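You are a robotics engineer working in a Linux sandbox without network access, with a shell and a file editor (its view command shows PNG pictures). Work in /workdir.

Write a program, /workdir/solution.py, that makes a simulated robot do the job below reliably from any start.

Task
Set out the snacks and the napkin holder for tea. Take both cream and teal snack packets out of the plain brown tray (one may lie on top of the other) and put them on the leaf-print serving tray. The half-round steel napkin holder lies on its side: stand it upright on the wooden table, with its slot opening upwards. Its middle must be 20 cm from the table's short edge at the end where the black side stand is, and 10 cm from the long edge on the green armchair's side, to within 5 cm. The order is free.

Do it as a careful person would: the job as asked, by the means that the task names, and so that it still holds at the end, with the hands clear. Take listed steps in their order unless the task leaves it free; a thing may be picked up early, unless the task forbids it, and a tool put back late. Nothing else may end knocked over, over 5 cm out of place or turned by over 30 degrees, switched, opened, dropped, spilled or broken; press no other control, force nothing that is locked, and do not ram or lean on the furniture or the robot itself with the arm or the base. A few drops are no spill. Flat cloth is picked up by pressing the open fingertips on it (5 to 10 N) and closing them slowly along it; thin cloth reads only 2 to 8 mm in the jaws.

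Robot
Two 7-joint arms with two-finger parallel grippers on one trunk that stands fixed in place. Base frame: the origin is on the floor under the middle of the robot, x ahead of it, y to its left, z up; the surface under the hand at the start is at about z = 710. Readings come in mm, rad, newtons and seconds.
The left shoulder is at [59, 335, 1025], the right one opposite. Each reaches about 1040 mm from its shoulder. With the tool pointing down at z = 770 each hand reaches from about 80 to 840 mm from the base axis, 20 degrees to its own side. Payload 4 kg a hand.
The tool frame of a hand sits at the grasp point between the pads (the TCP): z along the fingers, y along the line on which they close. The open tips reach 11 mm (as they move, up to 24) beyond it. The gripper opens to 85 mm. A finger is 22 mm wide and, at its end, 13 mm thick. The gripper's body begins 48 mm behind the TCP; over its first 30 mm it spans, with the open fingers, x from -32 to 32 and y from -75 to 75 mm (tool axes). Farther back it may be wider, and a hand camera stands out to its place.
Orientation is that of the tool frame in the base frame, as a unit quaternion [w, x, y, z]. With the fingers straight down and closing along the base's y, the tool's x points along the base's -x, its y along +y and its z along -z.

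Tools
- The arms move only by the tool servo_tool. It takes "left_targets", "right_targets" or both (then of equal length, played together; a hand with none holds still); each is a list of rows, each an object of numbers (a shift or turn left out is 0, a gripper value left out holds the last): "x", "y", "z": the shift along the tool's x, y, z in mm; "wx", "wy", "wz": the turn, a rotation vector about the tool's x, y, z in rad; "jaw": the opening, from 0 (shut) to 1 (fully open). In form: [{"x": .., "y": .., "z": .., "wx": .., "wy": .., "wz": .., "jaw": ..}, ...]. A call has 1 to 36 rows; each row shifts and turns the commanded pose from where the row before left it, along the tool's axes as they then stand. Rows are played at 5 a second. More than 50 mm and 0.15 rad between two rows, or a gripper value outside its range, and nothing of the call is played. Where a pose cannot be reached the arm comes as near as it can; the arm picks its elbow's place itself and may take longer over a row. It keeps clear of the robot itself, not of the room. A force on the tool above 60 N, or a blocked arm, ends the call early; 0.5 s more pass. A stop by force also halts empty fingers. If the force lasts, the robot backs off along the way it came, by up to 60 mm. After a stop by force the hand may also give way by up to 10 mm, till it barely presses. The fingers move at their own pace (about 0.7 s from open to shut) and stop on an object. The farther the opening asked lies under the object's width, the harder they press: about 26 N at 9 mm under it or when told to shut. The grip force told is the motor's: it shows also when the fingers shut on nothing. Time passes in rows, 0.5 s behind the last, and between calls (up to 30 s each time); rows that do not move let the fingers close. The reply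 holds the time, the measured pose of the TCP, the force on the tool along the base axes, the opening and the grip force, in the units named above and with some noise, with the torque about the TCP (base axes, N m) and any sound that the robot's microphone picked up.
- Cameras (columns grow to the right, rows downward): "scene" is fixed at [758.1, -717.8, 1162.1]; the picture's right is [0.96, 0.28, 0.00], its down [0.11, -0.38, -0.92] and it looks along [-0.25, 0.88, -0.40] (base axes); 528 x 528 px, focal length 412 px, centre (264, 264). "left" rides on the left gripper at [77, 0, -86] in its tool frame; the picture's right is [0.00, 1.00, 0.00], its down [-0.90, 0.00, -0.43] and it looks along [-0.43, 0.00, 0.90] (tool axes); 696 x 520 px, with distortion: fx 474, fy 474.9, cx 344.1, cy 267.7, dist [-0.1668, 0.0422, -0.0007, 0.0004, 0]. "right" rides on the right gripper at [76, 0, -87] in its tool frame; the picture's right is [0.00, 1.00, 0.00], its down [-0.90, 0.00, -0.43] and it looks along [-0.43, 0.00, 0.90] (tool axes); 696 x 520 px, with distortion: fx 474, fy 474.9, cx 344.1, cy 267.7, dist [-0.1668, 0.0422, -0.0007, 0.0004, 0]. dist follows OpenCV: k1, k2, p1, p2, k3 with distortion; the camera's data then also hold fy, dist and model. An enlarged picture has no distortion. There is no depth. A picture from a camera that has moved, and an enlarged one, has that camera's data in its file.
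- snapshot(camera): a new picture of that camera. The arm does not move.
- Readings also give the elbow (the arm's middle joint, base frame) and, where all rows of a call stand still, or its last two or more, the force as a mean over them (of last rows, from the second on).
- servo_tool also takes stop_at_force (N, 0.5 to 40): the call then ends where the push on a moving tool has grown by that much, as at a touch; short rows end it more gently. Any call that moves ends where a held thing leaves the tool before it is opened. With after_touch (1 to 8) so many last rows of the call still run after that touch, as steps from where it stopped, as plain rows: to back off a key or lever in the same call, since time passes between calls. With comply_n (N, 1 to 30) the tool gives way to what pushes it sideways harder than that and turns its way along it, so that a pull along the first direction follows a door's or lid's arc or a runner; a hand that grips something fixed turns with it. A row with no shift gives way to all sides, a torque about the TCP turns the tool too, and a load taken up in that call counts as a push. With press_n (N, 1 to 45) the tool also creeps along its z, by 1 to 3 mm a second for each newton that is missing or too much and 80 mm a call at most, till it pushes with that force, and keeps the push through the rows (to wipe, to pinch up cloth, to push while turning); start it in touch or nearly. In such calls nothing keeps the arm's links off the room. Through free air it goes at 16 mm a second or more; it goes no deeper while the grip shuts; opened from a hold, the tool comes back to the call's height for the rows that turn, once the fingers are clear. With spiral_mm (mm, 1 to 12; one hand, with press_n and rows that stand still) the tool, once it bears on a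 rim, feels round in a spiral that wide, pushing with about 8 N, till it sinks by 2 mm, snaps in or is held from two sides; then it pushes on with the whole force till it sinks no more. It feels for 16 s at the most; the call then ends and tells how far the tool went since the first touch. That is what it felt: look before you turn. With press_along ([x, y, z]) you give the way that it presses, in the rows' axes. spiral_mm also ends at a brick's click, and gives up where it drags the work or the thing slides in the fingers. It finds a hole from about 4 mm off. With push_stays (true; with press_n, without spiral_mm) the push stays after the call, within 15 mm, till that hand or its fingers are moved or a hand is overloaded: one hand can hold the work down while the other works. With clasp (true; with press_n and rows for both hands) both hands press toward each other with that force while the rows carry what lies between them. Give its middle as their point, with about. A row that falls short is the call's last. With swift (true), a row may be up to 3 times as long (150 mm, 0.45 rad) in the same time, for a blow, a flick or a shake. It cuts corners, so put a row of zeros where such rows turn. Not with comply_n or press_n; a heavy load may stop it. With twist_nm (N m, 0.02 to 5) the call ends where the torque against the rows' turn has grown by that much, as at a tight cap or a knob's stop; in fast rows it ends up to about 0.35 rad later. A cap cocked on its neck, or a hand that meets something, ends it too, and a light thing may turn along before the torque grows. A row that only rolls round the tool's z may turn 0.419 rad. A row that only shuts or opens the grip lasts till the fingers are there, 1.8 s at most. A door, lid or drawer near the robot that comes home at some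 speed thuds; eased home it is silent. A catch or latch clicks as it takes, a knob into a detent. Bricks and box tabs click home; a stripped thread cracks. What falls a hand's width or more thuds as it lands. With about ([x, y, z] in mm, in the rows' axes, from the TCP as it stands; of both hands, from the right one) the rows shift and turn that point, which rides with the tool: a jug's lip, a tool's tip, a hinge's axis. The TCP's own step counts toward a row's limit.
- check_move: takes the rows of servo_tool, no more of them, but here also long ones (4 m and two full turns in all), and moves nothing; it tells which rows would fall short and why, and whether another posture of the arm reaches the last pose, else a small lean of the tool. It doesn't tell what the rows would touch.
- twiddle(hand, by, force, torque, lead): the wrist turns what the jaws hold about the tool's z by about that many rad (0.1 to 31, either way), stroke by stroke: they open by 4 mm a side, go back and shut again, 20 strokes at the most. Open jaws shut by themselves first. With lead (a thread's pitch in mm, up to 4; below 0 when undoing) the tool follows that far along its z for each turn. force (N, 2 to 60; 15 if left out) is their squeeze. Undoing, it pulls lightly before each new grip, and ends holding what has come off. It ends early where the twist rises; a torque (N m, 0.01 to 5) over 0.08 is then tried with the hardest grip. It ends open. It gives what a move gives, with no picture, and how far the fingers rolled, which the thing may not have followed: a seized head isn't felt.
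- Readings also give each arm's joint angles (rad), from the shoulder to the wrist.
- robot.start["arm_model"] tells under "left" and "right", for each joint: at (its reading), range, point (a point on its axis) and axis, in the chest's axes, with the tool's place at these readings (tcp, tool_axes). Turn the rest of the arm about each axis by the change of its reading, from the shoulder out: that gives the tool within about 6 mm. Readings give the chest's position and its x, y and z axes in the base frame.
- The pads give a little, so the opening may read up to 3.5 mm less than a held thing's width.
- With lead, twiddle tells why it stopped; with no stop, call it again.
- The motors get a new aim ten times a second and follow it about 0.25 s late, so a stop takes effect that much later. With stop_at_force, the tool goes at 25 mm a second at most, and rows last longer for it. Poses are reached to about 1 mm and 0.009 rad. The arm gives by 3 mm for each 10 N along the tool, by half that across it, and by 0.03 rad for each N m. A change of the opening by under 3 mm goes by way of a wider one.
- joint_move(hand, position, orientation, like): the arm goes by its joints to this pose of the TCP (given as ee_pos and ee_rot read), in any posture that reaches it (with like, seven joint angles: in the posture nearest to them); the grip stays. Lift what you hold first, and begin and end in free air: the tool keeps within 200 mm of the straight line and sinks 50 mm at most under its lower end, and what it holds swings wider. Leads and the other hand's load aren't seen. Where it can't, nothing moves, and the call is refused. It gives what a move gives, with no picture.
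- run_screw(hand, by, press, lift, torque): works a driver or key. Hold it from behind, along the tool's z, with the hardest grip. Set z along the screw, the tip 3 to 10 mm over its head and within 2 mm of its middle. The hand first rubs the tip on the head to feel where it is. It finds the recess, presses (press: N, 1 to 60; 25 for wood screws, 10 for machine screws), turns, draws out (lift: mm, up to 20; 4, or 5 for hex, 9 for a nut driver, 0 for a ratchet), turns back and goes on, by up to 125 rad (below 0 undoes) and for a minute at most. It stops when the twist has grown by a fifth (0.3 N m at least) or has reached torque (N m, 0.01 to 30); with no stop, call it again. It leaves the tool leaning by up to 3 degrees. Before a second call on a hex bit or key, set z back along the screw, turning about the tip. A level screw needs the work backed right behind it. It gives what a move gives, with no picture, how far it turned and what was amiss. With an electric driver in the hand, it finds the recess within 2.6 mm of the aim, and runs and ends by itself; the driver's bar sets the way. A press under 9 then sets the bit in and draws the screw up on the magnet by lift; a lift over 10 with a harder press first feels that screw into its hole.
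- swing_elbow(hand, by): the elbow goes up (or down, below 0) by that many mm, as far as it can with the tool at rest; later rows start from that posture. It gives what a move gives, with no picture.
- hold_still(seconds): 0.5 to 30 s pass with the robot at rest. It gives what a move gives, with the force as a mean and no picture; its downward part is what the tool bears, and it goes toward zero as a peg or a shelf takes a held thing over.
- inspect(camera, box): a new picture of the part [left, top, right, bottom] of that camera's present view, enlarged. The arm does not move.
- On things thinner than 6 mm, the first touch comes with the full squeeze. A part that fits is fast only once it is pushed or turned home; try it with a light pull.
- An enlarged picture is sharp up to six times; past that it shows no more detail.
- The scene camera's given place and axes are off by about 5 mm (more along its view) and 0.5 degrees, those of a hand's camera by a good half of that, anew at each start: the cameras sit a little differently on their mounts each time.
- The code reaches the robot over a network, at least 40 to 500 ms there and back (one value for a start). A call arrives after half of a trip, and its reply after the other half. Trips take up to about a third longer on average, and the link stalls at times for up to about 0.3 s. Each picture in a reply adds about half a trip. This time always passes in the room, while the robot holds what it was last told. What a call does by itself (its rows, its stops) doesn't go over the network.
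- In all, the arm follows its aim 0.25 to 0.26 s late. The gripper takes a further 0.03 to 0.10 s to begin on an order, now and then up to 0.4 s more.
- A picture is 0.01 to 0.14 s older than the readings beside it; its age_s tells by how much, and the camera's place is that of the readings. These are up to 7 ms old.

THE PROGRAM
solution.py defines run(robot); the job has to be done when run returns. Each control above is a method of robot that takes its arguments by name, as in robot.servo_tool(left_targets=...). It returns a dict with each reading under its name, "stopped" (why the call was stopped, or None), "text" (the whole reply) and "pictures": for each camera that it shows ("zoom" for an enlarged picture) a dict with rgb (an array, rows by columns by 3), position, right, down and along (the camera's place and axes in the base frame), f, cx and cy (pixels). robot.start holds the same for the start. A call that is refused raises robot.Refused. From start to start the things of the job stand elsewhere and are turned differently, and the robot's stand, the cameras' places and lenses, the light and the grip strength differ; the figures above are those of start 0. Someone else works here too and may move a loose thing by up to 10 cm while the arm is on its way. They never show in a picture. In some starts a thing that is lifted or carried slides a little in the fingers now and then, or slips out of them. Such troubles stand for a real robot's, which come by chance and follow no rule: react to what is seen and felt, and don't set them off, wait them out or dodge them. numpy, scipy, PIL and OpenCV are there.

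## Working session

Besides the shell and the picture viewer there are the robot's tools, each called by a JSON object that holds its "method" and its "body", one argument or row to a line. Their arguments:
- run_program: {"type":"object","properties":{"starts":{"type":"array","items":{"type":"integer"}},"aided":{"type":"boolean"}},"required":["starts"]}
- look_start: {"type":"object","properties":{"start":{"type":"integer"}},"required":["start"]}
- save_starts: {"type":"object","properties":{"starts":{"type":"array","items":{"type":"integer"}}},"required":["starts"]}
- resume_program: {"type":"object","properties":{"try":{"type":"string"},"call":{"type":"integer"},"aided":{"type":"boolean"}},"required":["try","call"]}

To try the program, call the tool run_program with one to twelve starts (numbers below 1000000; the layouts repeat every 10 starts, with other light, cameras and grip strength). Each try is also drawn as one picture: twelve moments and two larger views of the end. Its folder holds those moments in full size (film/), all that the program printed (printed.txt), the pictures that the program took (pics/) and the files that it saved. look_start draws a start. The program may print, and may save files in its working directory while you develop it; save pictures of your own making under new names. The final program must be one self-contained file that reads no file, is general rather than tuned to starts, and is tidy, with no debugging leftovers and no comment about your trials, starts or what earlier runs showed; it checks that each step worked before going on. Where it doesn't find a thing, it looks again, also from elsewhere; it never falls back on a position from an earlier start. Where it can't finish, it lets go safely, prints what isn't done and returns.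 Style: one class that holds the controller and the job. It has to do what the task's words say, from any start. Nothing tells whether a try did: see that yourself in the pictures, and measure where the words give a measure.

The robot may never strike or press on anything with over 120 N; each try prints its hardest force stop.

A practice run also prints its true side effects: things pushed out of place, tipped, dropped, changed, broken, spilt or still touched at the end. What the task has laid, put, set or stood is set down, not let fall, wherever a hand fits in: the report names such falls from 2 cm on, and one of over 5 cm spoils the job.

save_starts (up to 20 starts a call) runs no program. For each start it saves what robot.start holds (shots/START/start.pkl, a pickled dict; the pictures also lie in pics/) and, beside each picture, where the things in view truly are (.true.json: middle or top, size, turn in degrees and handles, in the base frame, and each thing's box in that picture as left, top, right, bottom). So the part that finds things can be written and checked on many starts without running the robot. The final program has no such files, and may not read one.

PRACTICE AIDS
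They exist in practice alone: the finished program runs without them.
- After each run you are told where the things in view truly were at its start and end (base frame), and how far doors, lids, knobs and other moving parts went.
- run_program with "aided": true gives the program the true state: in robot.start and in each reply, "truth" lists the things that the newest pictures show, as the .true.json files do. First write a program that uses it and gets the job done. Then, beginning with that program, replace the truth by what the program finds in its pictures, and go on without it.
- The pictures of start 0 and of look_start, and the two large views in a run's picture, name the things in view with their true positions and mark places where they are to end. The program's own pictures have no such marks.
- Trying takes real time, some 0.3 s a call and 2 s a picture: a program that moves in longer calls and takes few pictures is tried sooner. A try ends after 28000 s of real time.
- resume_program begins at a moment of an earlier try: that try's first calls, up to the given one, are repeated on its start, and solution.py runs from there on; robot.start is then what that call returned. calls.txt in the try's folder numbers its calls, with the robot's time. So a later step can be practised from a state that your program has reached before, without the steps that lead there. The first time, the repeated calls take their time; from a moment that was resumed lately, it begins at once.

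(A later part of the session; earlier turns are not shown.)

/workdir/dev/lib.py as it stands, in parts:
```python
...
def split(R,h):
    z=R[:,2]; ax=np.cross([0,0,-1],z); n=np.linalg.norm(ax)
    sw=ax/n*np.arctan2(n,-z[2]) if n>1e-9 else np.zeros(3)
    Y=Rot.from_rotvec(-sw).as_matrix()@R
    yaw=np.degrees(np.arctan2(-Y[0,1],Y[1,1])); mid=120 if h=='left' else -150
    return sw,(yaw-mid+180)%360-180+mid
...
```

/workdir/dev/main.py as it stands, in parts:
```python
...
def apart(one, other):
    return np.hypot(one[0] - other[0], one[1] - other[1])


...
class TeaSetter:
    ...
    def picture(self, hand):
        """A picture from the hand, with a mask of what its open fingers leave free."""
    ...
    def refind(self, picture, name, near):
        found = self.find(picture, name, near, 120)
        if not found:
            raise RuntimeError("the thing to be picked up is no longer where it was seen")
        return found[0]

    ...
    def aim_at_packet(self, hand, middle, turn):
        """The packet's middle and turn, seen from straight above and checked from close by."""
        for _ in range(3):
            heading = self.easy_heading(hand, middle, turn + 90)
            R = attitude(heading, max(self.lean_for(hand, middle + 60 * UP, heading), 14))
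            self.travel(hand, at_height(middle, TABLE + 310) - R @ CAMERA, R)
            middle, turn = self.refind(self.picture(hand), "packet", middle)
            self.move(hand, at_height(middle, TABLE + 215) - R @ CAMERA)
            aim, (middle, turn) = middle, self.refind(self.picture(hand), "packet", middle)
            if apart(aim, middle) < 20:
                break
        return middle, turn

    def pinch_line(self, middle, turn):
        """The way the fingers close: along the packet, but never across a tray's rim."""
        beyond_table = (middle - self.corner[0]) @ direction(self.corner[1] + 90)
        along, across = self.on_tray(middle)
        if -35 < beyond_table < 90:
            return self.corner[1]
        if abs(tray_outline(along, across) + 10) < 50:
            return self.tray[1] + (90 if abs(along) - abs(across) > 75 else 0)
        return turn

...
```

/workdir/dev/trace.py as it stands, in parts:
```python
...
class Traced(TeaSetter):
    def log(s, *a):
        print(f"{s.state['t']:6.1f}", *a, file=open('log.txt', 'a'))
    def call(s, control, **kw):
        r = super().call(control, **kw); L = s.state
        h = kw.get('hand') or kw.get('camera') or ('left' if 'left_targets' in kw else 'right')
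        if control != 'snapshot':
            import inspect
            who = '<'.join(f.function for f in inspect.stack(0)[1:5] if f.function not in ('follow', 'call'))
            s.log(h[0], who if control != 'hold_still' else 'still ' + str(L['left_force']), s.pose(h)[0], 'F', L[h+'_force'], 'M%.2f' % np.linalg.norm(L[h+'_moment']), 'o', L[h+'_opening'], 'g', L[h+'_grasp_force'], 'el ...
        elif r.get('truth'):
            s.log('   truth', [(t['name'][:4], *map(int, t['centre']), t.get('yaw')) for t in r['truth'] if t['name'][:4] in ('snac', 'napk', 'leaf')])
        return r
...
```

{"method": "run_program", "body": {
  "starts": [0,3,5,11,12,14,16,27,28,29,25,35],
  "aided": true
}}

```text
start 0: the program ran to its end; ended at 127 s after 57 calls; force stops 0; side effects: none; picture: runs/015_start0/film.png
truly, at the start (base frame, mm): snack packet middle [661.0, 178.0, 742.0], turned 89.0 degrees; serving tray top [436.0, -147.0, 713.0], turned -179.0 degrees; snack packet middle [661.0, 177.0, 723.0], turned 90.0 degrees; napkin holder middle [621.0, 304.0, 725.0], turned 39.0 degrees; leaf-print serving tray middle [436.0, -147.0, 718.0], turned -179.0 degrees; brown tray middle [722.0, 230.0, 731.0], turned -90.0 degrees; tea cup middle [776.0, 232.0, 743.0], turned 10.0 degrees; tea cup middle [824.0, 205.0, 743.0], turned 80.0 degrees; tea cup middle [820.0, 277.0, 743.0], turned -92.0 degrees
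truly, at the end (base frame, mm): snack packet middle [507.0, -139.0, 725.0]; serving tray top [436.0, -147.0, 713.0], turned -179.0 degrees; snack packet middle [386.0, -142.0, 725.0]; napkin holder middle [621.0, 304.0, 725.0], turned 39.0 degrees; leaf-print serving tray middle [436.0, -147.0, 718.0], turned -179.0 degrees; brown tray middle [722.0, 230.0, 731.0], turned -90.0 degrees; tea cup middle [776.0, 232.0, 743.0], turned 10.0 degrees; tea cup middle [820.0, 277.0, 743.0], turned -92.0 degrees; tea cup middle [824.0, 205.0, 743.0], turned 80.0 degrees; tea cup middle [866.0, 251.0, 743.0], turned 87.0 degrees
True

start 3: the program ran to its end; ended at 139 s after 57 calls; force stops 0; side effects: none; picture: runs/015_start3/film.png
truly, at the start (base frame, mm): snack packet middle [661.0, 178.0, 742.0], turned 89.0 degrees; serving tray top [544.0, -134.0, 713.0], turned -177.0 degrees; snack packet middle [661.0, 177.0, 723.0], turned 90.0 degrees; napkin holder middle [621.0, 304.0, 725.0], turned 39.0 degrees; leaf-print serving tray middle [544.0, -134.0, 718.0], turned -177.0 degrees; brown tray middle [722.0, 230.0, 731.0], turned -90.0 degrees; tea cup middle [776.0, 232.0, 743.0], turned 10.0 degrees; tea cup middle [824.0, 205.0, 743.0], turned 80.0 degrees; tea cup middle [820.0, 277.0, 743.0], turned -92.0 degrees; tea cup middle [866.0, 251.0, 743.0], turned 87.0 degrees
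truly, at the end (base frame, mm): snack packet middle [606.0, -134.0, 727.0]; serving tray top [544.0, -134.0, 713.0], turned -177.0 degrees; snack packet middle [461.0, -142.0, 726.0]; napkin holder middle [621.0, 304.0, 725.0], turned 39.0 degrees; leaf-print serving tray middle [544.0, -134.0, 718.0], turned -177.0 degrees; brown tray middle [722.0, 230.0, 731.0], turned -90.0 degrees; tea cup middle [776.0, 232.0, 743.0], turned 10.0 degrees; tea cup middle [820.0, 277.0, 743.0], turned -92.0 degrees; tea cup middle [824.0, 205.0, 743.0], turned 80.0 degrees; tea cup middle [866.0, 251.0, 743.0], turned 87.0 degrees
True

start 5: the program ran to its end; ended at 149 s after 57 calls; force stops 0; side effects: none; picture: runs/015_start5/film.png
truly, at the start (base frame, mm): snack packet middle [611.0, 178.0, 742.0], turned 89.0 degrees; serving tray top [315.0, -451.0, 713.0], turned -90.0 degrees; snack packet middle [611.0, 177.0, 723.0], turned 90.0 degrees; napkin holder middle [571.0, 304.0, 725.0], turned 39.0 degrees; brown tray middle [672.0, 231.0, 731.0], turned -90.0 degrees; tea cup middle [726.0, 233.0, 743.0], turned 10.0 degrees; tea cup middle [774.0, 205.0, 743.0], turned 80.0 degrees; tea cup middle [770.0, 278.0, 743.0], turned -92.0 degrees; tea cup middle [815.0, 251.0, 743.0], turned 87.0 degrees; leaf-print serving tray middle [315.0, -451.0, 718.0], turned -90.0 degrees; placemat middle [658.0, -525.0, 710.0]
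truly, at the end (base frame, mm): snack packet middle [333.0, -517.0, 724.0]; serving tray top [315.0, -451.0, 713.0], turned -90.0 degrees; snack packet middle [317.0, -381.0, 726.0]; napkin holder middle [571.0, 304.0, 725.0], turned 39.0 degrees; leaf-print serving tray middle [315.0, -451.0, 718.0], turned -90.0 degrees; tea cup middle [726.0, 233.0, 743.0], turned 10.0 degrees; brown tray middle [672.0, 230.0, 731.0], turned -90.0 degrees; tea cup middle [770.0, 278.0, 743.0], turned -92.0 degrees; tea cup middle [774.0, 205.0, 743.0], turned 80.0 degrees; tea cup middle [815.0, 251.0, 743.0], turned 87.0 degrees
True

start 11: the program ran to its end; ended at 169 s after 76 calls; force stops 0; side effects: none; picture: runs/015_start11/film.png
truly, at the start (base frame, mm): snack packet middle [611.0, 178.0, 742.0], turned 89.0 degrees; serving tray top [326.0, -312.0, 713.0], turned -80.0 degrees; snack packet middle [611.0, 177.0, 723.0], turned 90.0 degrees; napkin holder middle [571.0, 304.0, 725.0], turned 39.0 degrees; brown tray middle [672.0, 230.0, 731.0], turned -90.0 degrees; tea cup middle [726.0, 232.0, 743.0], turned 10.0 degrees; tea cup middle [774.0, 205.0, 743.0], turned 80.0 degrees; tea cup middle [770.0, 277.0, 743.0], turned -92.0 degrees; tea cup middle [816.0, 251.0, 743.0], turned 87.0 degrees; leaf-print serving tray middle [326.0, -312.0, 718.0], turned -80.0 degrees
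truly, at the end (base frame, mm): snack packet middle [324.0, -364.0, 729.0]; serving tray top [326.0, -312.0, 713.0], turned -80.0 degrees; snack packet middle [300.0, -246.0, 724.0]; napkin holder middle [571.0, 304.0, 725.0], turned 39.0 degrees; leaf-print serving tray middle [326.0, -312.0, 718.0], turned -80.0 degrees; tea cup middle [726.0, 232.0, 743.0], turned 10.0 degrees; brown tray middle [672.0, 230.0, 731.0], turned -90.0 degrees; tea cup middle [770.0, 277.0, 743.0], turned -92.0 degrees; tea cup middle [774.0, 205.0, 743.0], turned 80.0 degrees; tea cup middle [815.0, 251.0, 743.0], turned 87.0 degrees
Trying again: stopped in row 2 (left hand): the held thing left the tool
True

start 12: the program ran to its end; ended at 146 s after 57 calls; force stops 0; side effects: none; picture: runs/015_start12/film.png
truly, at the start (base frame, mm): snack packet middle [611.0, 228.0, 742.0], turned 89.0 degrees; serving tray top [380.0, -209.0, 713.0], turned 82.0 degrees; snack packet middle [611.0, 227.0, 723.0], turned 90.0 degrees; napkin holder middle [571.0, 354.0, 725.0], turned 39.0 degrees; brown tray middle [672.0, 280.0, 731.0], turned -90.0 degrees; tea cup middle [726.0, 282.0, 743.0], turned 10.0 degrees; tea cup middle [770.0, 327.0, 743.0], turned -92.0 degrees; tea cup middle [774.0, 255.0, 743.0], turned 80.0 degrees; leaf-print serving tray middle [380.0, -209.0, 718.0], turned 82.0 degrees; tea cup middle [816.0, 301.0, 743.0], turned 87.0 degrees
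truly, at the end (base frame, mm): snack packet middle [372.0, -267.0, 725.0]; serving tray top [380.0, -209.0, 713.0], turned 82.0 degrees; snack packet middle [380.0, -128.0, 725.0]; napkin holder middle [571.0, 354.0, 725.0], turned 39.0 degrees; leaf-print serving tray middle [380.0, -209.0, 718.0], turned 82.0 degrees; tea cup middle [726.0, 282.0, 743.0], turned 10.0 degrees; brown tray middle [672.0, 280.0, 731.0], turned -90.0 degrees; tea cup middle [774.0, 255.0, 743.0], turned 80.0 degrees; tea cup middle [770.0, 327.0, 743.0], turned -92.0 degrees; tea cup middle [816.0, 301.0, 743.0], turned 87.0 degrees
True

start 14: the program ran to its end; ended at 175 s after 77 calls; force stops 0; side effects: none; picture: runs/015_start14/film.png
truly, at the start (base frame, mm): snack packet middle [661.0, 178.0, 742.0], turned 89.0 degrees; serving tray top [399.0, -288.0, 713.0], turned -75.0 degrees; snack packet middle [661.0, 177.0, 723.0], turned 90.0 degrees; napkin holder middle [621.0, 304.0, 725.0], turned 39.0 degrees; leaf-print serving tray middle [399.0, -288.0, 718.0], turned -75.0 degrees; brown tray middle [722.0, 230.0, 731.0], turned -90.0 degrees; tea cup middle [776.0, 232.0, 743.0], turned 10.0 degrees; tea cup middle [824.0, 205.0, 743.0], turned 80.0 degrees
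truly, at the end (base frame, mm): snack packet middle [417.0, -348.0, 729.0]; serving tray top [399.0, -288.0, 713.0], turned -75.0 degrees; snack packet middle [377.0, -223.0, 722.0]; napkin holder middle [621.0, 304.0, 725.0], turned 39.0 degrees; leaf-print serving tray middle [399.0, -288.0, 718.0], turned -75.0 degrees; brown tray middle [722.0, 230.0, 731.0], turned -90.0 degrees; tea cup middle [776.0, 232.0, 743.0], turned 10.0 degrees; tea cup middle [820.0, 277.0, 743.0], turned -92.0 degrees; tea cup middle [824.0, 205.0, 743.0], turned 80.0 degrees; tea cup middle [866.0, 251.0, 743.0], turned 87.0 degrees
Trying again: the pinch does not hold just one snack packet firmly
True

start 16: the program ran to its end; ended at 130 s after 57 calls; force stops 0; side effects: none; picture: runs/015_start16/film.png
truly, at the start (base frame, mm): snack packet middle [661.0, 228.0, 742.0], turned 89.0 degrees; serving tray top [366.0, -337.0, 713.0], turned -96.0 degrees; snack packet middle [661.0, 227.0, 723.0], turned 90.0 degrees; napkin holder middle [621.0, 354.0, 725.0], turned 39.0 degrees; leaf-print serving tray middle [366.0, -337.0, 718.0], turned -96.0 degrees; brown tray middle [722.0, 280.0, 731.0], turned -90.0 degrees; tea cup middle [776.0, 282.0, 743.0], turned 10.0 degrees; tea cup middle [824.0, 255.0, 743.0], turned 80.0 degrees; tea cup middle [820.0, 327.0, 743.0], turned -92.0 degrees
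truly, at the end (base frame, mm): snack packet middle [363.0, -400.0, 729.0]; serving tray top [366.0, -337.0, 713.0], turned -96.0 degrees; snack packet middle [375.0, -265.0, 726.0]; napkin holder middle [621.0, 354.0, 725.0], turned 39.0 degrees; leaf-print serving tray middle [366.0, -337.0, 718.0], turned -96.0 degrees; brown tray middle [722.0, 280.0, 731.0], turned -90.0 degrees; tea cup middle [776.0, 282.0, 743.0], turned 10.0 degrees; tea cup middle [824.0, 255.0, 743.0], turned 80.0 degrees; tea cup middle [820.0, 327.0, 743.0], turned -92.0 degrees
True

start 27: the program ran to its end; ended at 140 s after 57 calls; force stops 0; side effects: none; picture: runs/015_start27/film.png
truly, at the start (base frame, mm): snack packet middle [661.0, 178.0, 742.0], turned 89.0 degrees; serving tray top [437.0, -159.0, 713.0], turned 89.0 degrees; snack packet middle [661.0, 177.0, 723.0], turned 90.0 degrees; napkin holder middle [621.0, 304.0, 725.0], turned 39.0 degrees; leaf-print serving tray middle [437.0, -159.0, 718.0], turned 89.0 degrees; brown tray middle [722.0, 230.0, 731.0], turned -90.0 degrees; tea cup middle [776.0, 232.0, 743.0], turned 10.0 degrees
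truly, at the end (base frame, mm): snack packet middle [437.0, -220.0, 727.0]; serving tray top [437.0, -159.0, 713.0], turned 89.0 degrees; snack packet middle [439.0, -83.0, 727.0]; napkin holder middle [621.0, 304.0, 725.0], turned 39.0 degrees; leaf-print serving tray middle [437.0, -159.0, 718.0], turned 89.0 degrees; brown tray middle [722.0, 230.0, 731.0], turned -90.0 degrees; tea cup middle [776.0, 232.0, 743.0], turned 10.0 degrees; tea cup middle [820.0, 277.0, 743.0], turned -92.0 degrees; tea cup middle [824.0, 205.0, 743.0], turned 80.0 degrees; tea cup middle [866.0, 251.0, 743.0], turned 87.0 degrees
True

start 28: the program ran to its end; ended at 148 s after 57 calls; force stops 0; side effects: none; picture: runs/015_start28/film.png
truly, at the start (base frame, mm): snack packet middle [611.0, 228.0, 742.0], turned 89.0 degrees; serving tray top [390.0, -161.0, 713.0], turned 88.0 degrees; snack packet middle [611.0, 227.0, 723.0], turned 90.0 degrees; napkin holder middle [571.0, 354.0, 725.0], turned 39.0 degrees; leaf-print serving tray middle [390.0, -161.0, 718.0], turned 88.0 degrees; brown tray middle [672.0, 280.0, 731.0], turned -90.0 degrees; tea cup middle [726.0, 282.0, 743.0], turned 10.0 degrees; tea cup middle [774.0, 255.0, 743.0], turned 80.0 degrees; tea cup middle [770.0, 327.0, 743.0], turned -92.0 degrees
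truly, at the end (base frame, mm): snack packet middle [383.0, -218.0, 726.0]; serving tray top [390.0, -161.0, 713.0], turned 88.0 degrees; snack packet middle [384.0, -85.0, 723.0]; napkin holder middle [571.0, 354.0, 725.0], turned 39.0 degrees; leaf-print serving tray middle [390.0, -161.0, 718.0], turned 88.0 degrees; tea cup middle [726.0, 282.0, 743.0], turned 10.0 degrees; brown tray middle [672.0, 280.0, 731.0], turned -90.0 degrees; tea cup middle [774.0, 255.0, 743.0], turned 80.0 degrees; tea cup middle [770.0, 327.0, 743.0], turned -92.0 degrees; tea cup middle [816.0, 301.0, 743.0], turned 87.0 degrees
True

start 29: the program ran to its end; ended at 129 s after 57 calls; force stops 0; side effects: none; picture: runs/015_start29/film.png
truly, at the start (base frame, mm): snack packet middle [611.0, 228.0, 742.0], turned 89.0 degrees; serving tray top [342.0, -347.0, 713.0], turned -78.0 degrees; snack packet middle [611.0, 227.0, 723.0], turned 90.0 degrees; napkin holder middle [571.0, 354.0, 725.0], turned 39.0 degrees; brown tray middle [672.0, 280.0, 731.0], turned -90.0 degrees; tea cup middle [726.0, 282.0, 743.0], turned 10.0 degrees; leaf-print serving tray middle [342.0, -347.0, 718.0], turned -78.0 degrees; tea cup middle [774.0, 255.0, 743.0], turned 80.0 degrees; tea cup middle [770.0, 327.0, 743.0], turned -92.0 degrees; tea cup middle [816.0, 301.0, 743.0], turned 87.0 degrees; placemat middle [657.0, -475.0, 710.0]
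truly, at the end (base frame, mm): snack packet middle [346.0, -410.0, 726.0]; serving tray top [342.0, -347.0, 713.0], turned -78.0 degrees; snack packet middle [321.0, -284.0, 726.0]; napkin holder middle [572.0, 354.0, 725.0], turned 39.0 degrees; leaf-print serving tray middle [342.0, -347.0, 718.0], turned -78.0 degrees; tea cup middle [726.0, 282.0, 743.0], turned 10.0 degrees; brown tray middle [672.0, 280.0, 731.0], turned -90.0 degrees; tea cup middle [774.0, 255.0, 743.0], turned 80.0 degrees; tea cup middle [770.0, 327.0, 743.0], turned -92.0 degrees; tea cup middle [816.0, 301.0, 743.0], turned 87.0 degrees
True

start 25: the program ran to its end; ended at 133 s after 57 calls; force stops 0; side effects: none; picture: runs/015_start25/film.png
truly, at the start (base frame, mm): snack packet middle [611.0, 178.0, 742.0], turned 89.0 degrees; serving tray top [315.0, -451.0, 713.0], turned -90.0 degrees; snack packet middle [611.0, 177.0, 723.0], turned 90.0 degrees; napkin holder middle [571.0, 304.0, 725.0], turned 39.0 degrees; brown tray middle [672.0, 231.0, 731.0], turned -90.0 degrees; tea cup middle [726.0, 233.0, 743.0], turned 10.0 degrees; leaf-print serving tray middle [315.0, -451.0, 718.0], turned -90.0 degrees; tea cup middle [774.0, 205.0, 743.0], turned 80.0 degrees; tea cup middle [770.0, 278.0, 743.0], turned -92.0 degrees; placemat middle [658.0, -525.0, 710.0]; tea cup middle [815.0, 251.0, 743.0], turned 87.0 degrees
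truly, at the end (base frame, mm): snack packet middle [319.0, -517.0, 725.0]; serving tray top [315.0, -451.0, 713.0], turned -90.0 degrees; snack packet middle [308.0, -392.0, 726.0]; napkin holder middle [571.0, 304.0, 725.0], turned 39.0 degrees; leaf-print serving tray middle [315.0, -451.0, 718.0], turned -90.0 degrees; tea cup middle [726.0, 233.0, 743.0], turned 10.0 degrees; brown tray middle [672.0, 230.0, 731.0], turned -90.0 degrees; tea cup middle [770.0, 278.0, 743.0], turned -92.0 degrees; tea cup middle [774.0, 205.0, 743.0], turned 80.0 degrees; tea cup middle [815.0, 251.0, 743.0], turned 87.0 degrees
True

start 35: the program ran to its end; ended at 128 s after 57 calls; force stops 0; side effects: none; picture: runs/015_start35/film.png
truly, at the start (base frame, mm): snack packet middle [611.0, 178.0, 742.0], turned 89.0 degrees; serving tray top [315.0, -451.0, 713.0], turned -90.0 degrees; snack packet middle [611.0, 177.0, 723.0], turned 90.0 degrees; napkin holder middle [571.0, 304.0, 725.0], turned 39.0 degrees; brown tray middle [672.0, 230.0, 731.0], turned -90.0 degrees; placemat middle [657.0, -525.0, 710.0]; tea cup middle [726.0, 232.0, 743.0], turned 10.0 degrees; tea cup middle [774.0, 205.0, 743.0], turned 80.0 degrees; leaf-print serving tray middle [315.0, -451.0, 718.0], turned -90.0 degrees; tea cup middle [770.0, 277.0, 743.0], turned -92.0 degrees; tea cup middle [816.0, 251.0, 743.0], turned 87.0 degrees
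truly, at the end (base frame, mm): snack packet middle [315.0, -520.0, 728.0]; serving tray top [315.0, -451.0, 713.0], turned -90.0 degrees; snack packet middle [319.0, -394.0, 727.0]; napkin holder middle [571.0, 304.0, 725.0], turned 39.0 degrees; leaf-print serving tray middle [315.0, -451.0, 718.0], turned -90.0 degrees; tea cup middle [726.0, 232.0, 743.0], turned 10.0 degrees; brown tray middle [672.0, 230.0, 731.0], turned -90.0 degrees; tea cup middle [770.0, 277.0, 743.0], turned -92.0 degrees; tea cup middle [774.0, 205.0, 743.0], turned 80.0 degrees; tea cup middle [816.0, 251.0, 743.0], turned 87.0 degrees
True
```

```bash
cd /workdir/dev; cat > pin.py <<'E'
import sys,re,glob
# one line per pinch
for d in sorted(glob.glob(f'/workdir/runs/{sys.argv[1]}_start*'),key=lambda d:int(d.split('start')[1])):
    L=open(d+'/log.txt').read().splitlines(); 
    for i,l in enumerate(L):
        if ' pinch<serve<' in l and ' pinch<serve<' in L[i+1]:
            g=lambda l:re.search(r'\[\s*(\S+)\.\s+(\S+)\.\s+(\S+)\.\] F \[.*?, .*?, (.*?)\] M(\S+) o (\S+) g (\S+)',l).groups()
            tr=[x for x in L[:i] if 'truth' in x]
            tr=[t[1:4] for t in eval(tr[-1].split('truth')[1]) if t[0]=='snac'] if tr else ''
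            f=[x for x in L[:i] if 'find' in x and 'packet' in x][-2:]
            a,b,c,e=(g(x) for x in L[i-1:i+3])
            print(d[-7:].strip('_'),[eval(x[x.index('[('):])[0][0][:2] for x in f],tr[:2],'touch',a[2],a[3],'press',*b[:4],'shut',*c[3:],'lift',*e[4:],re.findall(r'still (\[.*?\])',L[i+3]),'LEFT' if 'left the' in L[i+1]+L[i+2] else '')
E
python pin.py 015 | sed 's/\.0//g'
```

```text
start0 [[664, 173], [650, 172]] [(661, 178, 742), (661, 177, 723)] touch 751 0.1 press 650 173 748 1.1 shut 2.6 01 5.6 19.5 lift 04 4.8 18.2 ['[1, 0.2, -0.5]'] 
start0 [[656, 174], [654, 174]] [(507, -139, 725), (657, 177, 722)] touch 734 0.4 press 654 173 731 1.8 shut 1.4 03 7.5 5.6 lift 05 7.4 5.2 ['[-0.2, 0.3, -0.5]'] 
start3 [[668, 178], [654, 177]] [(661, 178, 742), (661, 177, 723)] touch 751 -0.1 press 655 177 748 1.2 shut 1.6 08 8.1 6.1 lift 05 7.7 4.8 ['[1.1, -0.3, -0.6]'] 
start3 [[662, 179], [661, 178]] [(606, -134, 727), (661, 177, 722)] touch 734 -0.1 press 660 177 731 1.7 shut 1.4 04 7.6 7.5 lift 04 6.9 5.6 ['[0.3, -0.2, -0.1]'] 
start5 [[618, 177], [619, 176]] [(611, 178, 742), (611, 177, 723)] touch 752 0.7 press 619 179 749 1 shut 0.6 04 6.4 15.6 lift 01 5.8 13.2 ['[0.1, 0.4, -0.3]'] 
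start5 [[618, 177], [617, 178]] [(333, -517, 724), (613, 176, 722)] touch 735 0.3 press 618 179 732 0.2 shut 0.8 07 6.3 10.3 lift 02 5.9 9.5 ['[-0.1, -0.2, 0]'] 
start11 [[613, 178], [601, 177]] [(611, 178, 742), (611, 177, 723)] touch 752 0.2 press 600 177 749 1.6 shut 1.2 09 8.2 12.8 lift 06 7.3 9.2 ['[-0.3, 0.2, -0.1]'] 
start11 [[603, 181], [605, 181]] [(607, 181, 741), (608, 176, 722)] touch 741 0.8 press 605 180 738 1.6 shut 2.1 03 8 12.1 lift 01 7.3 9.1 ['[0.1, -0.2, -0.3]'] 
start11 [[603, 177], [604, 177]] [(324, -364, 729), (606, 175, 723)] touch 731 0 press 606 179 729 1.2 shut 3.6 0.12 5 24.1 lift 05 5.5 7.3 ['[0.7, 0.3, -0.1]'] 
start12 [[612, 223], [604, 223]] [(611, 228, 742), (611, 227, 723)] touch 750 0.5 press 604 224 747 1.7 shut 2 07 6.8 11 lift 02 5.6 7.6 ['[0, -0.2, -0.8]'] 
start12 [[613, 224], [611, 224]] [(372, -267, 725), (610, 227, 723)] touch 734 -0.4 press 612 224 732 1.9 shut 2 05 7.6 4 lift 06 6 5.4 ['[0.4, -0.4, -1.2]'] 
start14 [[656, 176], [654, 176]] [(661, 178, 742), (661, 177, 723)] touch 750 0.7 press 655 178 748 1.5 shut 1.6 04 7.6 9.2 lift 04 6.8 7.5 ['[1, -0.4, -0.6]'] 
start14 [[665, 172], [664, 173]] [(664, 173, 740), (663, 177, 721)] touch 738 0 press 664 174 735 1.8 shut 3.5 07 7.1 9.3 lift 02 5.9 7 ['[-0.4, 0.8, -1.1]'] 
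start14 [[662, 186], [660, 187]] [(417, -348, 729), (659, 187, 723)] touch 730 0.5 press 663 187 728 2 shut 3.9 02 7.6 7.8 lift 02 8.3 3.5 ['[0.2, 0.6, -0.3]'] 
start16 [[663, 226], [658, 227]] [(661, 228, 742), (661, 227, 723)] touch 751 0.7 press 656 230 748 1.5 shut 1.1 04 5.9 10.7 lift 01 5.6 9.8 ['[0.6, 0.7, -0.3]'] 
start16 [[661, 226], [659, 227]] [(363, -400, 729), (660, 226, 722)] touch 734 -0.6 press 660 226 732 1.8 shut 3.5 04 6.8 13.1 lift 01 5.8 11.2 ['[0, 0.2, -0.5]'] 
start25 [[615, 177], [611, 177]] [(611, 178, 742), (611, 177, 723)] touch 751 0 press 612 180 749 0 shut 1.4 02 7 11.9 lift 02 6.7 10.1 ['[0.5, 0, -0.4]'] 
start25 [[612, 178], [612, 178]] [(319, -517, 725), (611, 177, 722)] touch 735 -0.5 press 611 179 732 2.6 shut 1.6 03 6.7 10.9 lift 02 6.1 9.4 ['[-0.4, 0, -1.6]'] 
start27 [[667, 175], [657, 176]] [(661, 178, 742), (661, 177, 723)] touch 750 -0.1 press 658 176 747 2.3 shut 0.9 02 5.2 17.5 lift 01 4.6 17 ['[0.4, 0.6, -0.3]'] 
start27 [[664, 175], [664, 177]] [(437, -220, 727), (661, 177, 722)] touch 734 0.2 press 666 176 731 2.7 shut 2.2 04 6.3 14.2 lift 00 5.5 14.1 ['[-0.8, 0.5, 0.4]'] 
start28 [[612, 229], [604, 228]] [(611, 228, 742), (611, 227, 723)] touch 750 0.3 press 603 229 748 1.7 shut 1.5 03 8.4 11.9 lift 04 6.4 7.9 ['[-0.1, -0.7, -0.9]'] 
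start28 [[610, 230], [609, 230]] [(383, -218, 726), (609, 227, 722)] touch 735 0.9 press 607 231 732 2.2 shut 5.1 04 7.1 8.9 lift 04 6.5 7.2 ['[0.3, 0.6, -0.3]'] 
start29 [[613, 227], [610, 227]] [(611, 228, 742), (611, 227, 723)] touch 750 0.7 press 611 229 748 1.5 shut 1.7 04 9.2 6.9 lift 01 8.4 5.9 ['[0, -0.4, -0.6]'] 
start29 [[613, 228], [612, 228]] [(346, -410, 726), (612, 226, 722)] touch 734 -0.2 press 612 228 731 2.1 shut 2.3 03 7.9 7.3 lift 03 5 15.5 ['[0.2, 0.1, -0.9]'] 
start35 [[604, 178], [605, 177]] [(611, 178, 742), (611, 177, 723)] touch 751 0.4 press 605 180 748 2.3 shut 0.9 06 5.2 17.9 lift 05 5.2 18.1 ['[-0.8, 0.2, -1]'] 
start35 [[605, 178], [603, 179]] [(315, -520, 728), (611, 176, 722)] touch 736 0 press 604 180 732 1 shut 0.1 04 5.4 13.2 lift 02 5.4 12.8 ['[-0.2, -0.1, -0.6]'] 
```

```bash
cd /workdir/runs; grep -n -B7 -A6 "LET GO" 015_start14/log.txt 015_start11/log.txt -h | cut -c1-170; grep -i -m3 "hold" 015_start14/calls.txt; ls 015_start14/pics | head -3
```

```text
23-  43.3 l pinch<serve<packet_step<persist [655. 178. 748.] F [0.3, 0.3, 1.5] M0.04 o 85.1 g 0.2 el [ 418.  309. 1245.] 
24-  46.9 l pinch<serve<packet_step [655. 180. 761.] F [0.4, -0.1, 1.6] M0.04 o 7.6 g 9.2 el [ 415.  311. 1254.] 
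25-  48.5 l move<pinch<serve [656. 181. 792.] F [-0.3, -0.3, 0.5] M0.04 o 6.8 g 7.5 el [ 404.  315. 1268.] 
26-  50.2 r still [1.0, -0.4, -0.6] [ 520. -580. 1030.] F [-0.5, -0.3, -0.1] M0.05 o 85.0 g 0.0 el [ 288. -516. 1326.] 
27-  52.4 l move<set_down<pinch [655. 181. 767.] F [-1.0, 1.7, 3.3] M0.06 o 6.6 g 2.3 el [ 411.  315. 1257.] 
28-  54.6 l grip<set_down<pinch [655. 181. 767.] F [0.2, 0.2, -0.1] M0.01 o 60.8 g 0.0 el [ 412.  314. 1253.] 
29-  56.2 l move<back_off<set_down [653. 195. 834.] F [0.9, -0.3, -0.1] M0.03 o 60.8 g 0.0 el [ 388.  324. 1289.] 
30:  56.2 LET GO
31-  60.2 r travel<look<search_tray<packet_step [ 369. -292. 1090.] F [0.3, -0.8, 0.0] M0.04 o 85.0 g 0.0 el [ -69. -352. 1425.] 
32-  60.2    truth [('snac', 664, 173, 740, None), ('snac', 663, 177, 721, None), ('napk', 621, 304, 725, 39.0), ('leaf', 399, -288, 718, -75.0)]
33-  60.2    find 7 tray [1.11, 1.3] [([402.0, -288.0, 725.0], 106.0)]
34-  60.2    find 7 packet [0.43] []
35-  62.5 l move<travel<look [654. 194. 879.] F [-0.2, 0.3, 0.6] M0.02 o 60.8 g 0.1 el [ 374.  326. 1304.] 
36-  67.6 l travel<look<find_packet<packet_step [ 588.  254. 1089.] F [0.1, -0.3, -0.8] M0.01 o 60.8 g 0.1 el [ 151.  319. 1434.] 
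--
21-  37.6 l move<pinch<serve [600. 180. 794.] F [0.1, 0.1, -0.4] M0.01 o 85.3 g 0.0 el [ 373.  301. 1303.] 
22-  41.4 l move<pinch<serve [600. 177. 752.] F [0.3, -0.1, 0.2] M0.06 o 85.3 g 0.1 el [ 392.  295. 1282.] 16 (left hand): the force on the tool changed by as muc
23-  43.2 l pinch<serve<packet_step<persist [600. 177. 749.] F [0.2, -0.2, 1.6] M0.07 o 85.3 g 0.6 el [ 393.  293. 1280.] 
24-  46.7 l pinch<serve<packet_step [601. 179. 762.] F [-0.1, 0.2, 1.2] M0.09 o 8.2 g 12.8 el [ 387.  296. 1289.] 
25-  48.0 l move<pinch<serve [600. 179. 794.] F [0.1, 0.1, 0.3] M0.06 o 7.3 g 9.2 el [ 373.  298. 1301.] 
26-  49.6 r still [-0.3, 0.2, -0.1] [ 520. -580. 1030.] F [-0.5, 0.5, -0.5] M0.03 o 85.6 g 0.1 el [ 313. -513. 1306.] 
27-  50.5 l move<serve<packet_step [600. 179. 797.] F [-0.8, -0.7, 0.0] M0.03 o 5.9 g 0.0 el [ 373.  299. 1305.] 2 (left hand): the held thing left the tool; the comman
28:  50.5 LET GO
29-  51.7 l grip<let_go<let_go [599. 179. 796.] F [-0.3, 0.4, 0.2] M0.04 o 36.1 g 0.1 el [ 373.  299. 1305.] 
30-  53.6 l move<back_off<let_go [599. 200. 904.] F [-0.1, 0.5, 0.4] M0.03 o 36.1 g 0.1 el [ 325.  319. 1351.] 
31-  57.9 r travel<look<search_tray<packet_step [ 355. -307. 1089.] F [0.4, -0.2, 0.0] M0.03 o 85.6 g 0.1 el [ -85. -351. 1418.] 
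32-  57.9    truth [('snac', 607, 181, 741, None), ('snac', 608, 176, 722, None), ('napk', 571, 304, 725, 39.0), ('leaf', 326, -312, 718, -80.0)]
33-  57.9    find 7 tray [0.96, 1.07] [([322.0, -310.0, 725.0], 100.0)]
34-  57.9    find 7 packet [0.3] []
19 50.2 s hold_still
39 96.5 s hold_still
64 150.5 s hold_still
000_left.json
000_left.png
000_right.json
```

```bash
cd /workdir/dev && python - <<'E'
s=open('main.py').read()
old=s[s.index("            aim, (middle, turn) = middle, self.refind(self.picture(hand), \"packet\", middle)"):s.index("    def pinch_line")]
new='''            again = self.refind(self.picture(hand), "packet", middle)
            if apart(again[0], middle) < 22:
                break
            middle, turn = again
        return middle, turn

'''
s=s.replace(old,new)
open('main.py','w').write(s)
t=open('trace.py').read()
t=t.replace("        if control != 'snapshot':","        if control == 'hold_still': s.log('   text', r['text'].replace('\\n',' ; ')[:900], list(r))\n        if control != 'snapshot':")
t=t.replace("('left' if 'left_targets' in kw else 'right')","('right' if 'right_targets' in kw else 'left')")
open('trace.py','w').write(t)
E
cat main.py trace.py > ../solution.py; python -c "import main"
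```

```text
(no output)
```

{"method": "run_program", "body": {
  "starts": [60,61,62,63,64,65,66,67,68,69,70,71]
}}

```text
start 60: the program ran to its end; ended at 210 s after 85 calls; force stops 0; side effects: none; picture: runs/016_start60/film.png
truly, at the start (base frame, mm): snack packet middle [661.0, 178.0, 742.0], turned 89.0 degrees; serving tray top [436.0, -147.0, 713.0], turned -179.0 degrees; snack packet middle [661.0, 177.0, 723.0], turned 90.0 degrees; napkin holder middle [621.0, 304.0, 725.0], turned 39.0 degrees; leaf-print serving tray middle [436.0, -147.0, 718.0], turned -179.0 degrees; brown tray middle [722.0, 230.0, 731.0], turned -90.0 degrees; tea cup middle [776.0, 232.0, 743.0], turned 10.0 degrees; tea cup middle [820.0, 277.0, 743.0], turned -92.0 degrees; tea cup middle [824.0, 205.0, 743.0], turned 80.0 degrees; tea cup middle [866.0, 251.0, 743.0], turned 87.0 degrees
truly, at the end (base frame, mm): snack packet middle [511.0, -139.0, 726.0]; serving tray top [436.0, -147.0, 713.0], turned -179.0 degrees; snack packet middle [368.0, -145.0, 724.0]; napkin holder middle [883.0, -147.0, 748.0], turned -167.0 degrees; brown tray middle [722.0, 230.0, 731.0], turned -90.0 degrees; tea cup middle [776.0, 232.0, 743.0], turned 10.0 degrees; tea cup middle [820.0, 277.0, 743.0], turned -92.0 degrees; tea cup middle [824.0, 205.0, 743.0], turned 80.0 degrees; tea cup middle [866.0, 251.0, 743.0], turned 87.0 degrees
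Done: both packets are on the tray and the napkin holder stands at its place.

start 61: the program ran to its end; ended at 212 s after 85 calls; force stops 0; side effects: none; picture: runs/016_start61/film.png
truly, at the start (base frame, mm): snack packet middle [611.0, 178.0, 742.0], turned 89.0 degrees; serving tray top [326.0, -312.0, 713.0], turned -80.0 degrees; snack packet middle [611.0, 177.0, 723.0], turned 90.0 degrees; napkin holder middle [571.0, 304.0, 725.0], turned 39.0 degrees; leaf-print serving tray middle [326.0, -312.0, 718.0], turned -80.0 degrees; brown tray middle [672.0, 231.0, 731.0], turned -90.0 degrees; tea cup middle [726.0, 233.0, 743.0], turned 10.0 degrees; tea cup middle [770.0, 278.0, 743.0], turned -92.0 degrees; tea cup middle [774.0, 205.0, 743.0], turned 80.0 degrees; tea cup middle [815.0, 251.0, 743.0], turned 87.0 degrees
truly, at the end (base frame, mm): snack packet middle [326.0, -372.0, 725.0]; serving tray top [326.0, -312.0, 713.0], turned -80.0 degrees; snack packet middle [318.0, -242.0, 726.0]; napkin holder middle [834.0, -151.0, 748.0], turned -167.0 degrees; tea cup middle [726.0, 233.0, 743.0], turned 10.0 degrees; brown tray middle [672.0, 231.0, 731.0], turned -90.0 degrees; tea cup middle [770.0, 278.0, 743.0], turned -92.0 degrees; tea cup middle [774.0, 205.0, 743.0], turned 80.0 degrees; tea cup middle [815.0, 251.0, 743.0], turned 87.0 degrees
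Done: both packets are on the tray and the napkin holder stands at its place.

start 62: the program ran to its end; ended at 225 s after 85 calls; force stops 0; side effects: none; picture: runs/016_start62/film.png
truly, at the start (base frame, mm): snack packet middle [611.0, 228.0, 742.0], turned 89.0 degrees; snack packet middle [611.0, 227.0, 723.0], turned 90.0 degrees; napkin holder middle [571.0, 354.0, 725.0], turned 39.0 degrees; table top [701.0, -670.0, 710.0], turned -90.0 degrees; brown tray middle [672.0, 281.0, 731.0], turned -90.0 degrees; tea cup middle [726.0, 283.0, 743.0], turned 10.0 degrees; tea cup middle [770.0, 328.0, 743.0], turned -92.0 degrees; tea cup middle [774.0, 255.0, 743.0], turned 80.0 degrees; leaf-print serving tray middle [380.0, -209.0, 718.0], turned 82.0 degrees; tea cup middle [815.0, 301.0, 743.0], turned 87.0 degrees
truly, at the end (base frame, mm): snack packet middle [370.0, -261.0, 724.0]; serving tray top [380.0, -209.0, 713.0], turned 82.0 degrees; snack packet middle [395.0, -130.0, 724.0]; napkin holder middle [831.0, -110.0, 748.0], turned -164.0 degrees; table top [701.0, -670.0, 710.0], turned -90.0 degrees; tea cup middle [726.0, 283.0, 743.0], turned 10.0 degrees; brown tray middle [672.0, 280.0, 731.0], turned -90.0 degrees; tea cup middle [774.0, 255.0, 743.0], turned 80.0 degrees; tea cup middle [770.0, 328.0, 743.0], turned -92.0 degrees; tea cup middle [815.0, 301.0, 743.0], turned 87.0 degrees
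Done: both packets are on the tray and the napkin holder stands at its place.

start 63: the program ran to its end; ended at 207 s after 85 calls; force stops 0; side effects: none; picture: runs/016_start63/film.png
truly, at the start (base frame, mm): snack packet middle [661.0, 178.0, 742.0], turned 89.0 degrees; serving tray top [544.0, -134.0, 713.0], turned -177.0 degrees; snack packet middle [661.0, 177.0, 723.0], turned 90.0 degrees; napkin holder middle [621.0, 304.0, 725.0], turned 39.0 degrees; leaf-print serving tray middle [544.0, -134.0, 718.0], turned -177.0 degrees; brown tray middle [722.0, 231.0, 731.0], turned -90.0 degrees; tea cup middle [776.0, 233.0, 743.0], turned 10.0 degrees; tea cup middle [820.0, 278.0, 743.0], turned -92.0 degrees; tea cup middle [824.0, 205.0, 743.0], turned 80.0 degrees; tea cup middle [865.0, 251.0, 743.0], turned 87.0 degrees
truly, at the end (base frame, mm): snack packet middle [602.0, -114.0, 726.0]; serving tray top [544.0, -134.0, 713.0], turned -177.0 degrees; snack packet middle [460.0, -125.0, 725.0]; napkin holder middle [880.0, -154.0, 748.0], turned -167.0 degrees; brown tray middle [722.0, 231.0, 731.0], turned -90.0 degrees; tea cup middle [776.0, 233.0, 743.0], turned 10.0 degrees; tea cup middle [820.0, 278.0, 743.0], turned -92.0 degrees; tea cup middle [824.0, 205.0, 743.0], turned 80.0 degrees; leaf-print serving tray middle [544.0, -134.0, 718.0], turned -177.0 degrees; tea cup middle [865.0, 251.0, 743.0], turned 87.0 degrees
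Done: both packets are on the tray and the napkin holder stands at its place.

start 64: the program ran to its end; ended at 228 s after 85 calls; force stops 0; side effects: none; picture: runs/016_start64/film.png
truly, at the start (base frame, mm): snack packet middle [661.0, 178.0, 742.0], turned 89.0 degrees; serving tray top [399.0, -288.0, 713.0], turned -75.0 degrees; snack packet middle [661.0, 177.0, 723.0], turned 90.0 degrees; napkin holder middle [621.0, 304.0, 725.0], turned 39.0 degrees; leaf-print serving tray middle [399.0, -288.0, 718.0], turned -75.0 degrees; brown tray middle [722.0, 230.0, 731.0], turned -90.0 degrees; tea cup middle [776.0, 232.0, 743.0], turned 10.0 degrees; tea cup middle [820.0, 277.0, 743.0], turned -92.0 degrees; tea cup middle [824.0, 205.0, 743.0], turned 80.0 degrees
truly, at the end (base frame, mm): snack packet middle [421.0, -347.0, 727.0]; serving tray top [399.0, -288.0, 713.0], turned -75.0 degrees; snack packet middle [375.0, -225.0, 726.0]; napkin holder middle [885.0, -150.0, 748.0], turned -168.0 degrees; brown tray middle [722.0, 230.0, 731.0], turned -90.0 degrees; tea cup middle [776.0, 232.0, 743.0], turned 10.0 degrees; tea cup middle [820.0, 277.0, 743.0], turned -92.0 degrees; tea cup middle [824.0, 205.0, 743.0], turned 80.0 degrees; tea cup middle [866.0, 251.0, 743.0], turned 87.0 degrees
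Done: both packets are on the tray and the napkin holder stands at its place.

start 65: the program ran to its end; ended at 240 s after 102 calls; force stops 0; side effects: none; picture: runs/016_start65/film.png
truly, at the start (base frame, mm): snack packet middle [611.0, 178.0, 742.0], turned 89.0 degrees; serving tray top [315.0, -451.0, 713.0], turned -90.0 degrees; snack packet middle [611.0, 177.0, 723.0], turned 90.0 degrees; napkin holder middle [571.0, 304.0, 725.0], turned 39.0 degrees; table top [701.0, -720.0, 710.0], turned -90.0 degrees; brown tray middle [672.0, 230.0, 731.0], turned -90.0 degrees; tea cup middle [726.0, 232.0, 743.0], turned 10.0 degrees; leaf-print serving tray middle [315.0, -451.0, 718.0], turned -90.0 degrees; placemat middle [657.0, -525.0, 710.0]; tea cup middle [774.0, 205.0, 743.0], turned 80.0 degrees; tea cup middle [770.0, 277.0, 743.0], turned -92.0 degrees; tea cup middle [816.0, 251.0, 743.0], turned 87.0 degrees
truly, at the end (base frame, mm): snack packet middle [313.0, -512.0, 726.0]; serving tray top [315.0, -451.0, 713.0], turned -90.0 degrees; snack packet middle [311.0, -390.0, 725.0]; napkin holder middle [835.0, -149.0, 748.0], turned -166.0 degrees; tea cup middle [726.0, 232.0, 743.0], turned 10.0 degrees; brown tray middle [672.0, 230.0, 731.0], turned -90.0 degrees; tea cup middle [770.0, 277.0, 743.0], turned -92.0 degrees; tea cup middle [774.0, 205.0, 743.0], turned 80.0 degrees; tea cup middle [816.0, 251.0, 743.0], turned 87.0 degrees
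Trying again: stopped in row 4 (left hand): the held thing left the tool
Done: both packets are on the tray and the napkin holder stands at its place.

start 66: the program ran to its end; ended at 263 s after 104 calls; force stops 0; side effects: none; picture: runs/016_start66/film.png
truly, at the start (base frame, mm): snack packet middle [661.0, 228.0, 742.0], turned 89.0 degrees; serving tray top [366.0, -337.0, 713.0], turned -96.0 degrees; snack packet middle [661.0, 227.0, 723.0], turned 90.0 degrees; napkin holder middle [621.0, 354.0, 725.0], turned 39.0 degrees; leaf-print serving tray middle [366.0, -337.0, 718.0], turned -96.0 degrees; brown tray middle [722.0, 280.0, 731.0], turned -90.0 degrees; tea cup middle [776.0, 282.0, 743.0], turned 10.0 degrees
truly, at the end (base frame, mm): snack packet middle [342.0, -402.0, 724.0]; serving tray top [366.0, -337.0, 713.0], turned -96.0 degrees; snack packet middle [370.0, -276.0, 729.0]; napkin holder middle [888.0, -101.0, 748.0], turned -164.0 degrees; brown tray middle [722.0, 280.0, 731.0], turned -90.0 degrees; tea cup middle [776.0, 282.0, 743.0], turned 10.0 degrees; tea cup middle [824.0, 255.0, 743.0], turned 80.0 degrees; tea cup middle [820.0, 327.0, 743.0], turned -92.0 degrees
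Trying again: stopped in row 1 (left hand): the held thing left the tool
Done: both packets are on the tray and the napkin holder stands at its place.

start 67: the program ran to its end; ended at 190 s after 85 calls; force stops 0; side effects: none; picture: runs/016_start67/film.png
truly, at the start (base frame, mm): snack packet middle [661.0, 178.0, 742.0], turned 89.0 degrees; serving tray top [437.0, -159.0, 713.0], turned 89.0 degrees; snack packet middle [661.0, 177.0, 723.0], turned 90.0 degrees; napkin holder middle [621.0, 304.0, 725.0], turned 39.0 degrees; leaf-print serving tray middle [437.0, -159.0, 718.0], turned 89.0 degrees; brown tray middle [722.0, 230.0, 731.0], turned -90.0 degrees; tea cup middle [776.0, 232.0, 743.0], turned 10.0 degrees; tea cup middle [824.0, 205.0, 743.0], turned 80.0 degrees
truly, at the end (base frame, mm): snack packet middle [433.0, -224.0, 725.0]; serving tray top [437.0, -159.0, 713.0], turned 89.0 degrees; snack packet middle [422.0, -95.0, 723.0]; napkin holder middle [884.0, -151.0, 748.0], turned -167.0 degrees; brown tray middle [722.0, 230.0, 731.0], turned -90.0 degrees; tea cup middle [776.0, 232.0, 743.0], turned 10.0 degrees; tea cup middle [820.0, 277.0, 743.0], turned -92.0 degrees; tea cup middle [824.0, 205.0, 743.0], turned 80.0 degrees; tea cup middle [866.0, 251.0, 743.0], turned 87.0 degrees
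Done: both packets are on the tray and the napkin holder stands at its place.

start 68: the program ran to its end; ended at 322 s after 153 calls; force stops 0; side effects: none; picture: runs/016_start68/film.png
truly, at the start (base frame, mm): snack packet middle [611.0, 228.0, 742.0], turned 89.0 degrees; serving tray top [390.0, -161.0, 713.0], turned 88.0 degrees; snack packet middle [611.0, 227.0, 723.0], turned 90.0 degrees; napkin holder middle [571.0, 354.0, 725.0], turned 39.0 degrees; leaf-print serving tray middle [390.0, -161.0, 718.0], turned 88.0 degrees; brown tray middle [672.0, 280.0, 731.0], turned -90.0 degrees; tea cup middle [726.0, 282.0, 743.0], turned 10.0 degrees; tea cup middle [774.0, 255.0, 743.0], turned 80.0 degrees; tea cup middle [770.0, 327.0, 743.0], turned -92.0 degrees; tea cup middle [816.0, 301.0, 743.0], turned 87.0 degrees
truly, at the end (base frame, mm): snack packet middle [381.0, -215.0, 726.0]; serving tray top [390.0, -161.0, 713.0], turned 88.0 degrees; snack packet middle [394.0, -81.0, 726.0]; napkin holder middle [839.0, -99.0, 748.0], turned -163.0 degrees; tea cup middle [726.0, 282.0, 743.0], turned 10.0 degrees; brown tray middle [672.0, 280.0, 731.0], turned -90.0 degrees; tea cup middle [774.0, 255.0, 743.0], turned 80.0 degrees; tea cup middle [770.0, 327.0, 743.0], turned -92.0 degrees; tea cup middle [816.0, 301.0, 743.0], turned 87.0 degrees
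Trying again: the thing to be picked up is no longer where it was seen
Trying again: the thing to be picked up is no longer where it was seen
Trying again: the thing to be picked up is no longer where it was seen
Trying again: the thing to be picked up is no longer where it was seen
Trying again: the thing to be picked up is no longer where it was seen
Trying again: the thing to be picked up is no longer where it was seen
Trying again: the thing to be picked up is no longer where it was seen
Trying again: the thing to be picked up is no longer where it was seen
Trying again: the thing to be picked up is no longer where it was seen
Trying again: the thing to be picked up is no longer where it was seen
Not done: the two snack packets are not both seen on the leaf-print tray.

start 69: the program ran to its end; ended at 201 s after 85 calls; force stops 0; side effects: none; picture: runs/016_start69/film.png
truly, at the start (base frame, mm): snack packet middle [611.0, 228.0, 742.0], turned 89.0 degrees; serving tray top [342.0, -347.0, 713.0], turned -77.0 degrees; snack packet middle [611.0, 227.0, 723.0], turned 90.0 degrees; napkin holder middle [571.0, 354.0, 725.0], turned 39.0 degrees; leaf-print serving tray middle [342.0, -347.0, 718.0], turned -77.0 degrees; brown tray middle [672.0, 281.0, 731.0], turned -90.0 degrees; tea cup middle [726.0, 283.0, 743.0], turned 10.0 degrees; tea cup middle [774.0, 255.0, 743.0], turned 80.0 degrees; placemat middle [658.0, -475.0, 710.0]; tea cup middle [770.0, 328.0, 743.0], turned -92.0 degrees; tea cup middle [815.0, 301.0, 743.0], turned 87.0 degrees
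truly, at the end (base frame, mm): snack packet middle [357.0, -406.0, 725.0]; serving tray top [342.0, -347.0, 713.0], turned -77.0 degrees; snack packet middle [336.0, -274.0, 727.0]; napkin holder middle [838.0, -96.0, 748.0], turned -163.0 degrees; tea cup middle [726.0, 283.0, 743.0], turned 10.0 degrees; brown tray middle [672.0, 281.0, 731.0], turned -90.0 degrees; tea cup middle [774.0, 255.0, 743.0], turned 80.0 degrees; tea cup middle [770.0, 328.0, 743.0], turned -92.0 degrees; tea cup middle [815.0, 301.0, 743.0], turned 87.0 degrees
Done: both packets are on the tray and the napkin holder stands at its place.

start 70: the program ran to its end; ended at 197 s after 85 calls; force stops 0; side effects: none; picture: runs/016_start70/film.png
truly, at the start (base frame, mm): snack packet middle [661.0, 178.0, 742.0], turned 89.0 degrees; serving tray top [436.0, -147.0, 713.0], turned -179.0 degrees; snack packet middle [661.0, 177.0, 723.0], turned 90.0 degrees; napkin holder middle [621.0, 304.0, 725.0], turned 39.0 degrees; leaf-print serving tray middle [436.0, -147.0, 718.0], turned -179.0 degrees; brown tray middle [722.0, 230.0, 731.0], turned -90.0 degrees; tea cup middle [776.0, 232.0, 743.0], turned 10.0 degrees; tea cup middle [824.0, 205.0, 743.0], turned 80.0 degrees
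truly, at the end (base frame, mm): snack packet middle [492.0, -139.0, 726.0]; serving tray top [436.0, -147.0, 713.0], turned -179.0 degrees; snack packet middle [362.0, -142.0, 723.0]; napkin holder middle [884.0, -149.0, 748.0], turned -167.0 degrees; brown tray middle [722.0, 230.0, 731.0], turned -90.0 degrees; tea cup middle [776.0, 232.0, 743.0], turned 10.0 degrees; tea cup middle [820.0, 277.0, 743.0], turned -92.0 degrees; tea cup middle [824.0, 205.0, 743.0], turned 80.0 degrees; tea cup middle [866.0, 251.0, 743.0], turned 87.0 degrees
Done: both packets are on the tray and the napkin holder stands at its place.

start 71: the program ran to its end; ended at 198 s after 85 calls; force stops 0; side effects: none; picture: runs/016_start71/film.png
truly, at the start (base frame, mm): snack packet middle [611.0, 178.0, 742.0], turned 89.0 degrees; serving tray top [326.0, -312.0, 713.0], turned -80.0 degrees; snack packet middle [611.0, 177.0, 723.0], turned 90.0 degrees; napkin holder middle [571.0, 304.0, 725.0], turned 39.0 degrees; leaf-print serving tray middle [326.0, -312.0, 718.0], turned -80.0 degrees; brown tray middle [672.0, 230.0, 731.0], turned -90.0 degrees; tea cup middle [726.0, 232.0, 743.0], turned 10.0 degrees; tea cup middle [774.0, 205.0, 743.0], turned 80.0 degrees; tea cup middle [770.0, 277.0, 743.0], turned -92.0 degrees; tea cup middle [816.0, 251.0, 743.0], turned 87.0 degrees
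truly, at the end (base frame, mm): snack packet middle [341.0, -374.0, 726.0]; serving tray top [326.0, -312.0, 713.0], turned -80.0 degrees; snack packet middle [326.0, -250.0, 726.0]; napkin holder middle [835.0, -152.0, 748.0], turned -167.0 degrees; tea cup middle [726.0, 232.0, 743.0], turned 10.0 degrees; brown tray middle [672.0, 230.0, 731.0], turned -90.0 degrees; tea cup middle [770.0, 277.0, 743.0], turned -92.0 degrees; tea cup middle [774.0, 205.0, 743.0], turned 80.0 degrees; tea cup middle [816.0, 251.0, 743.0], turned 87.0 degrees
Done: both packets are on the tray and the napkin holder stands at its place.
```

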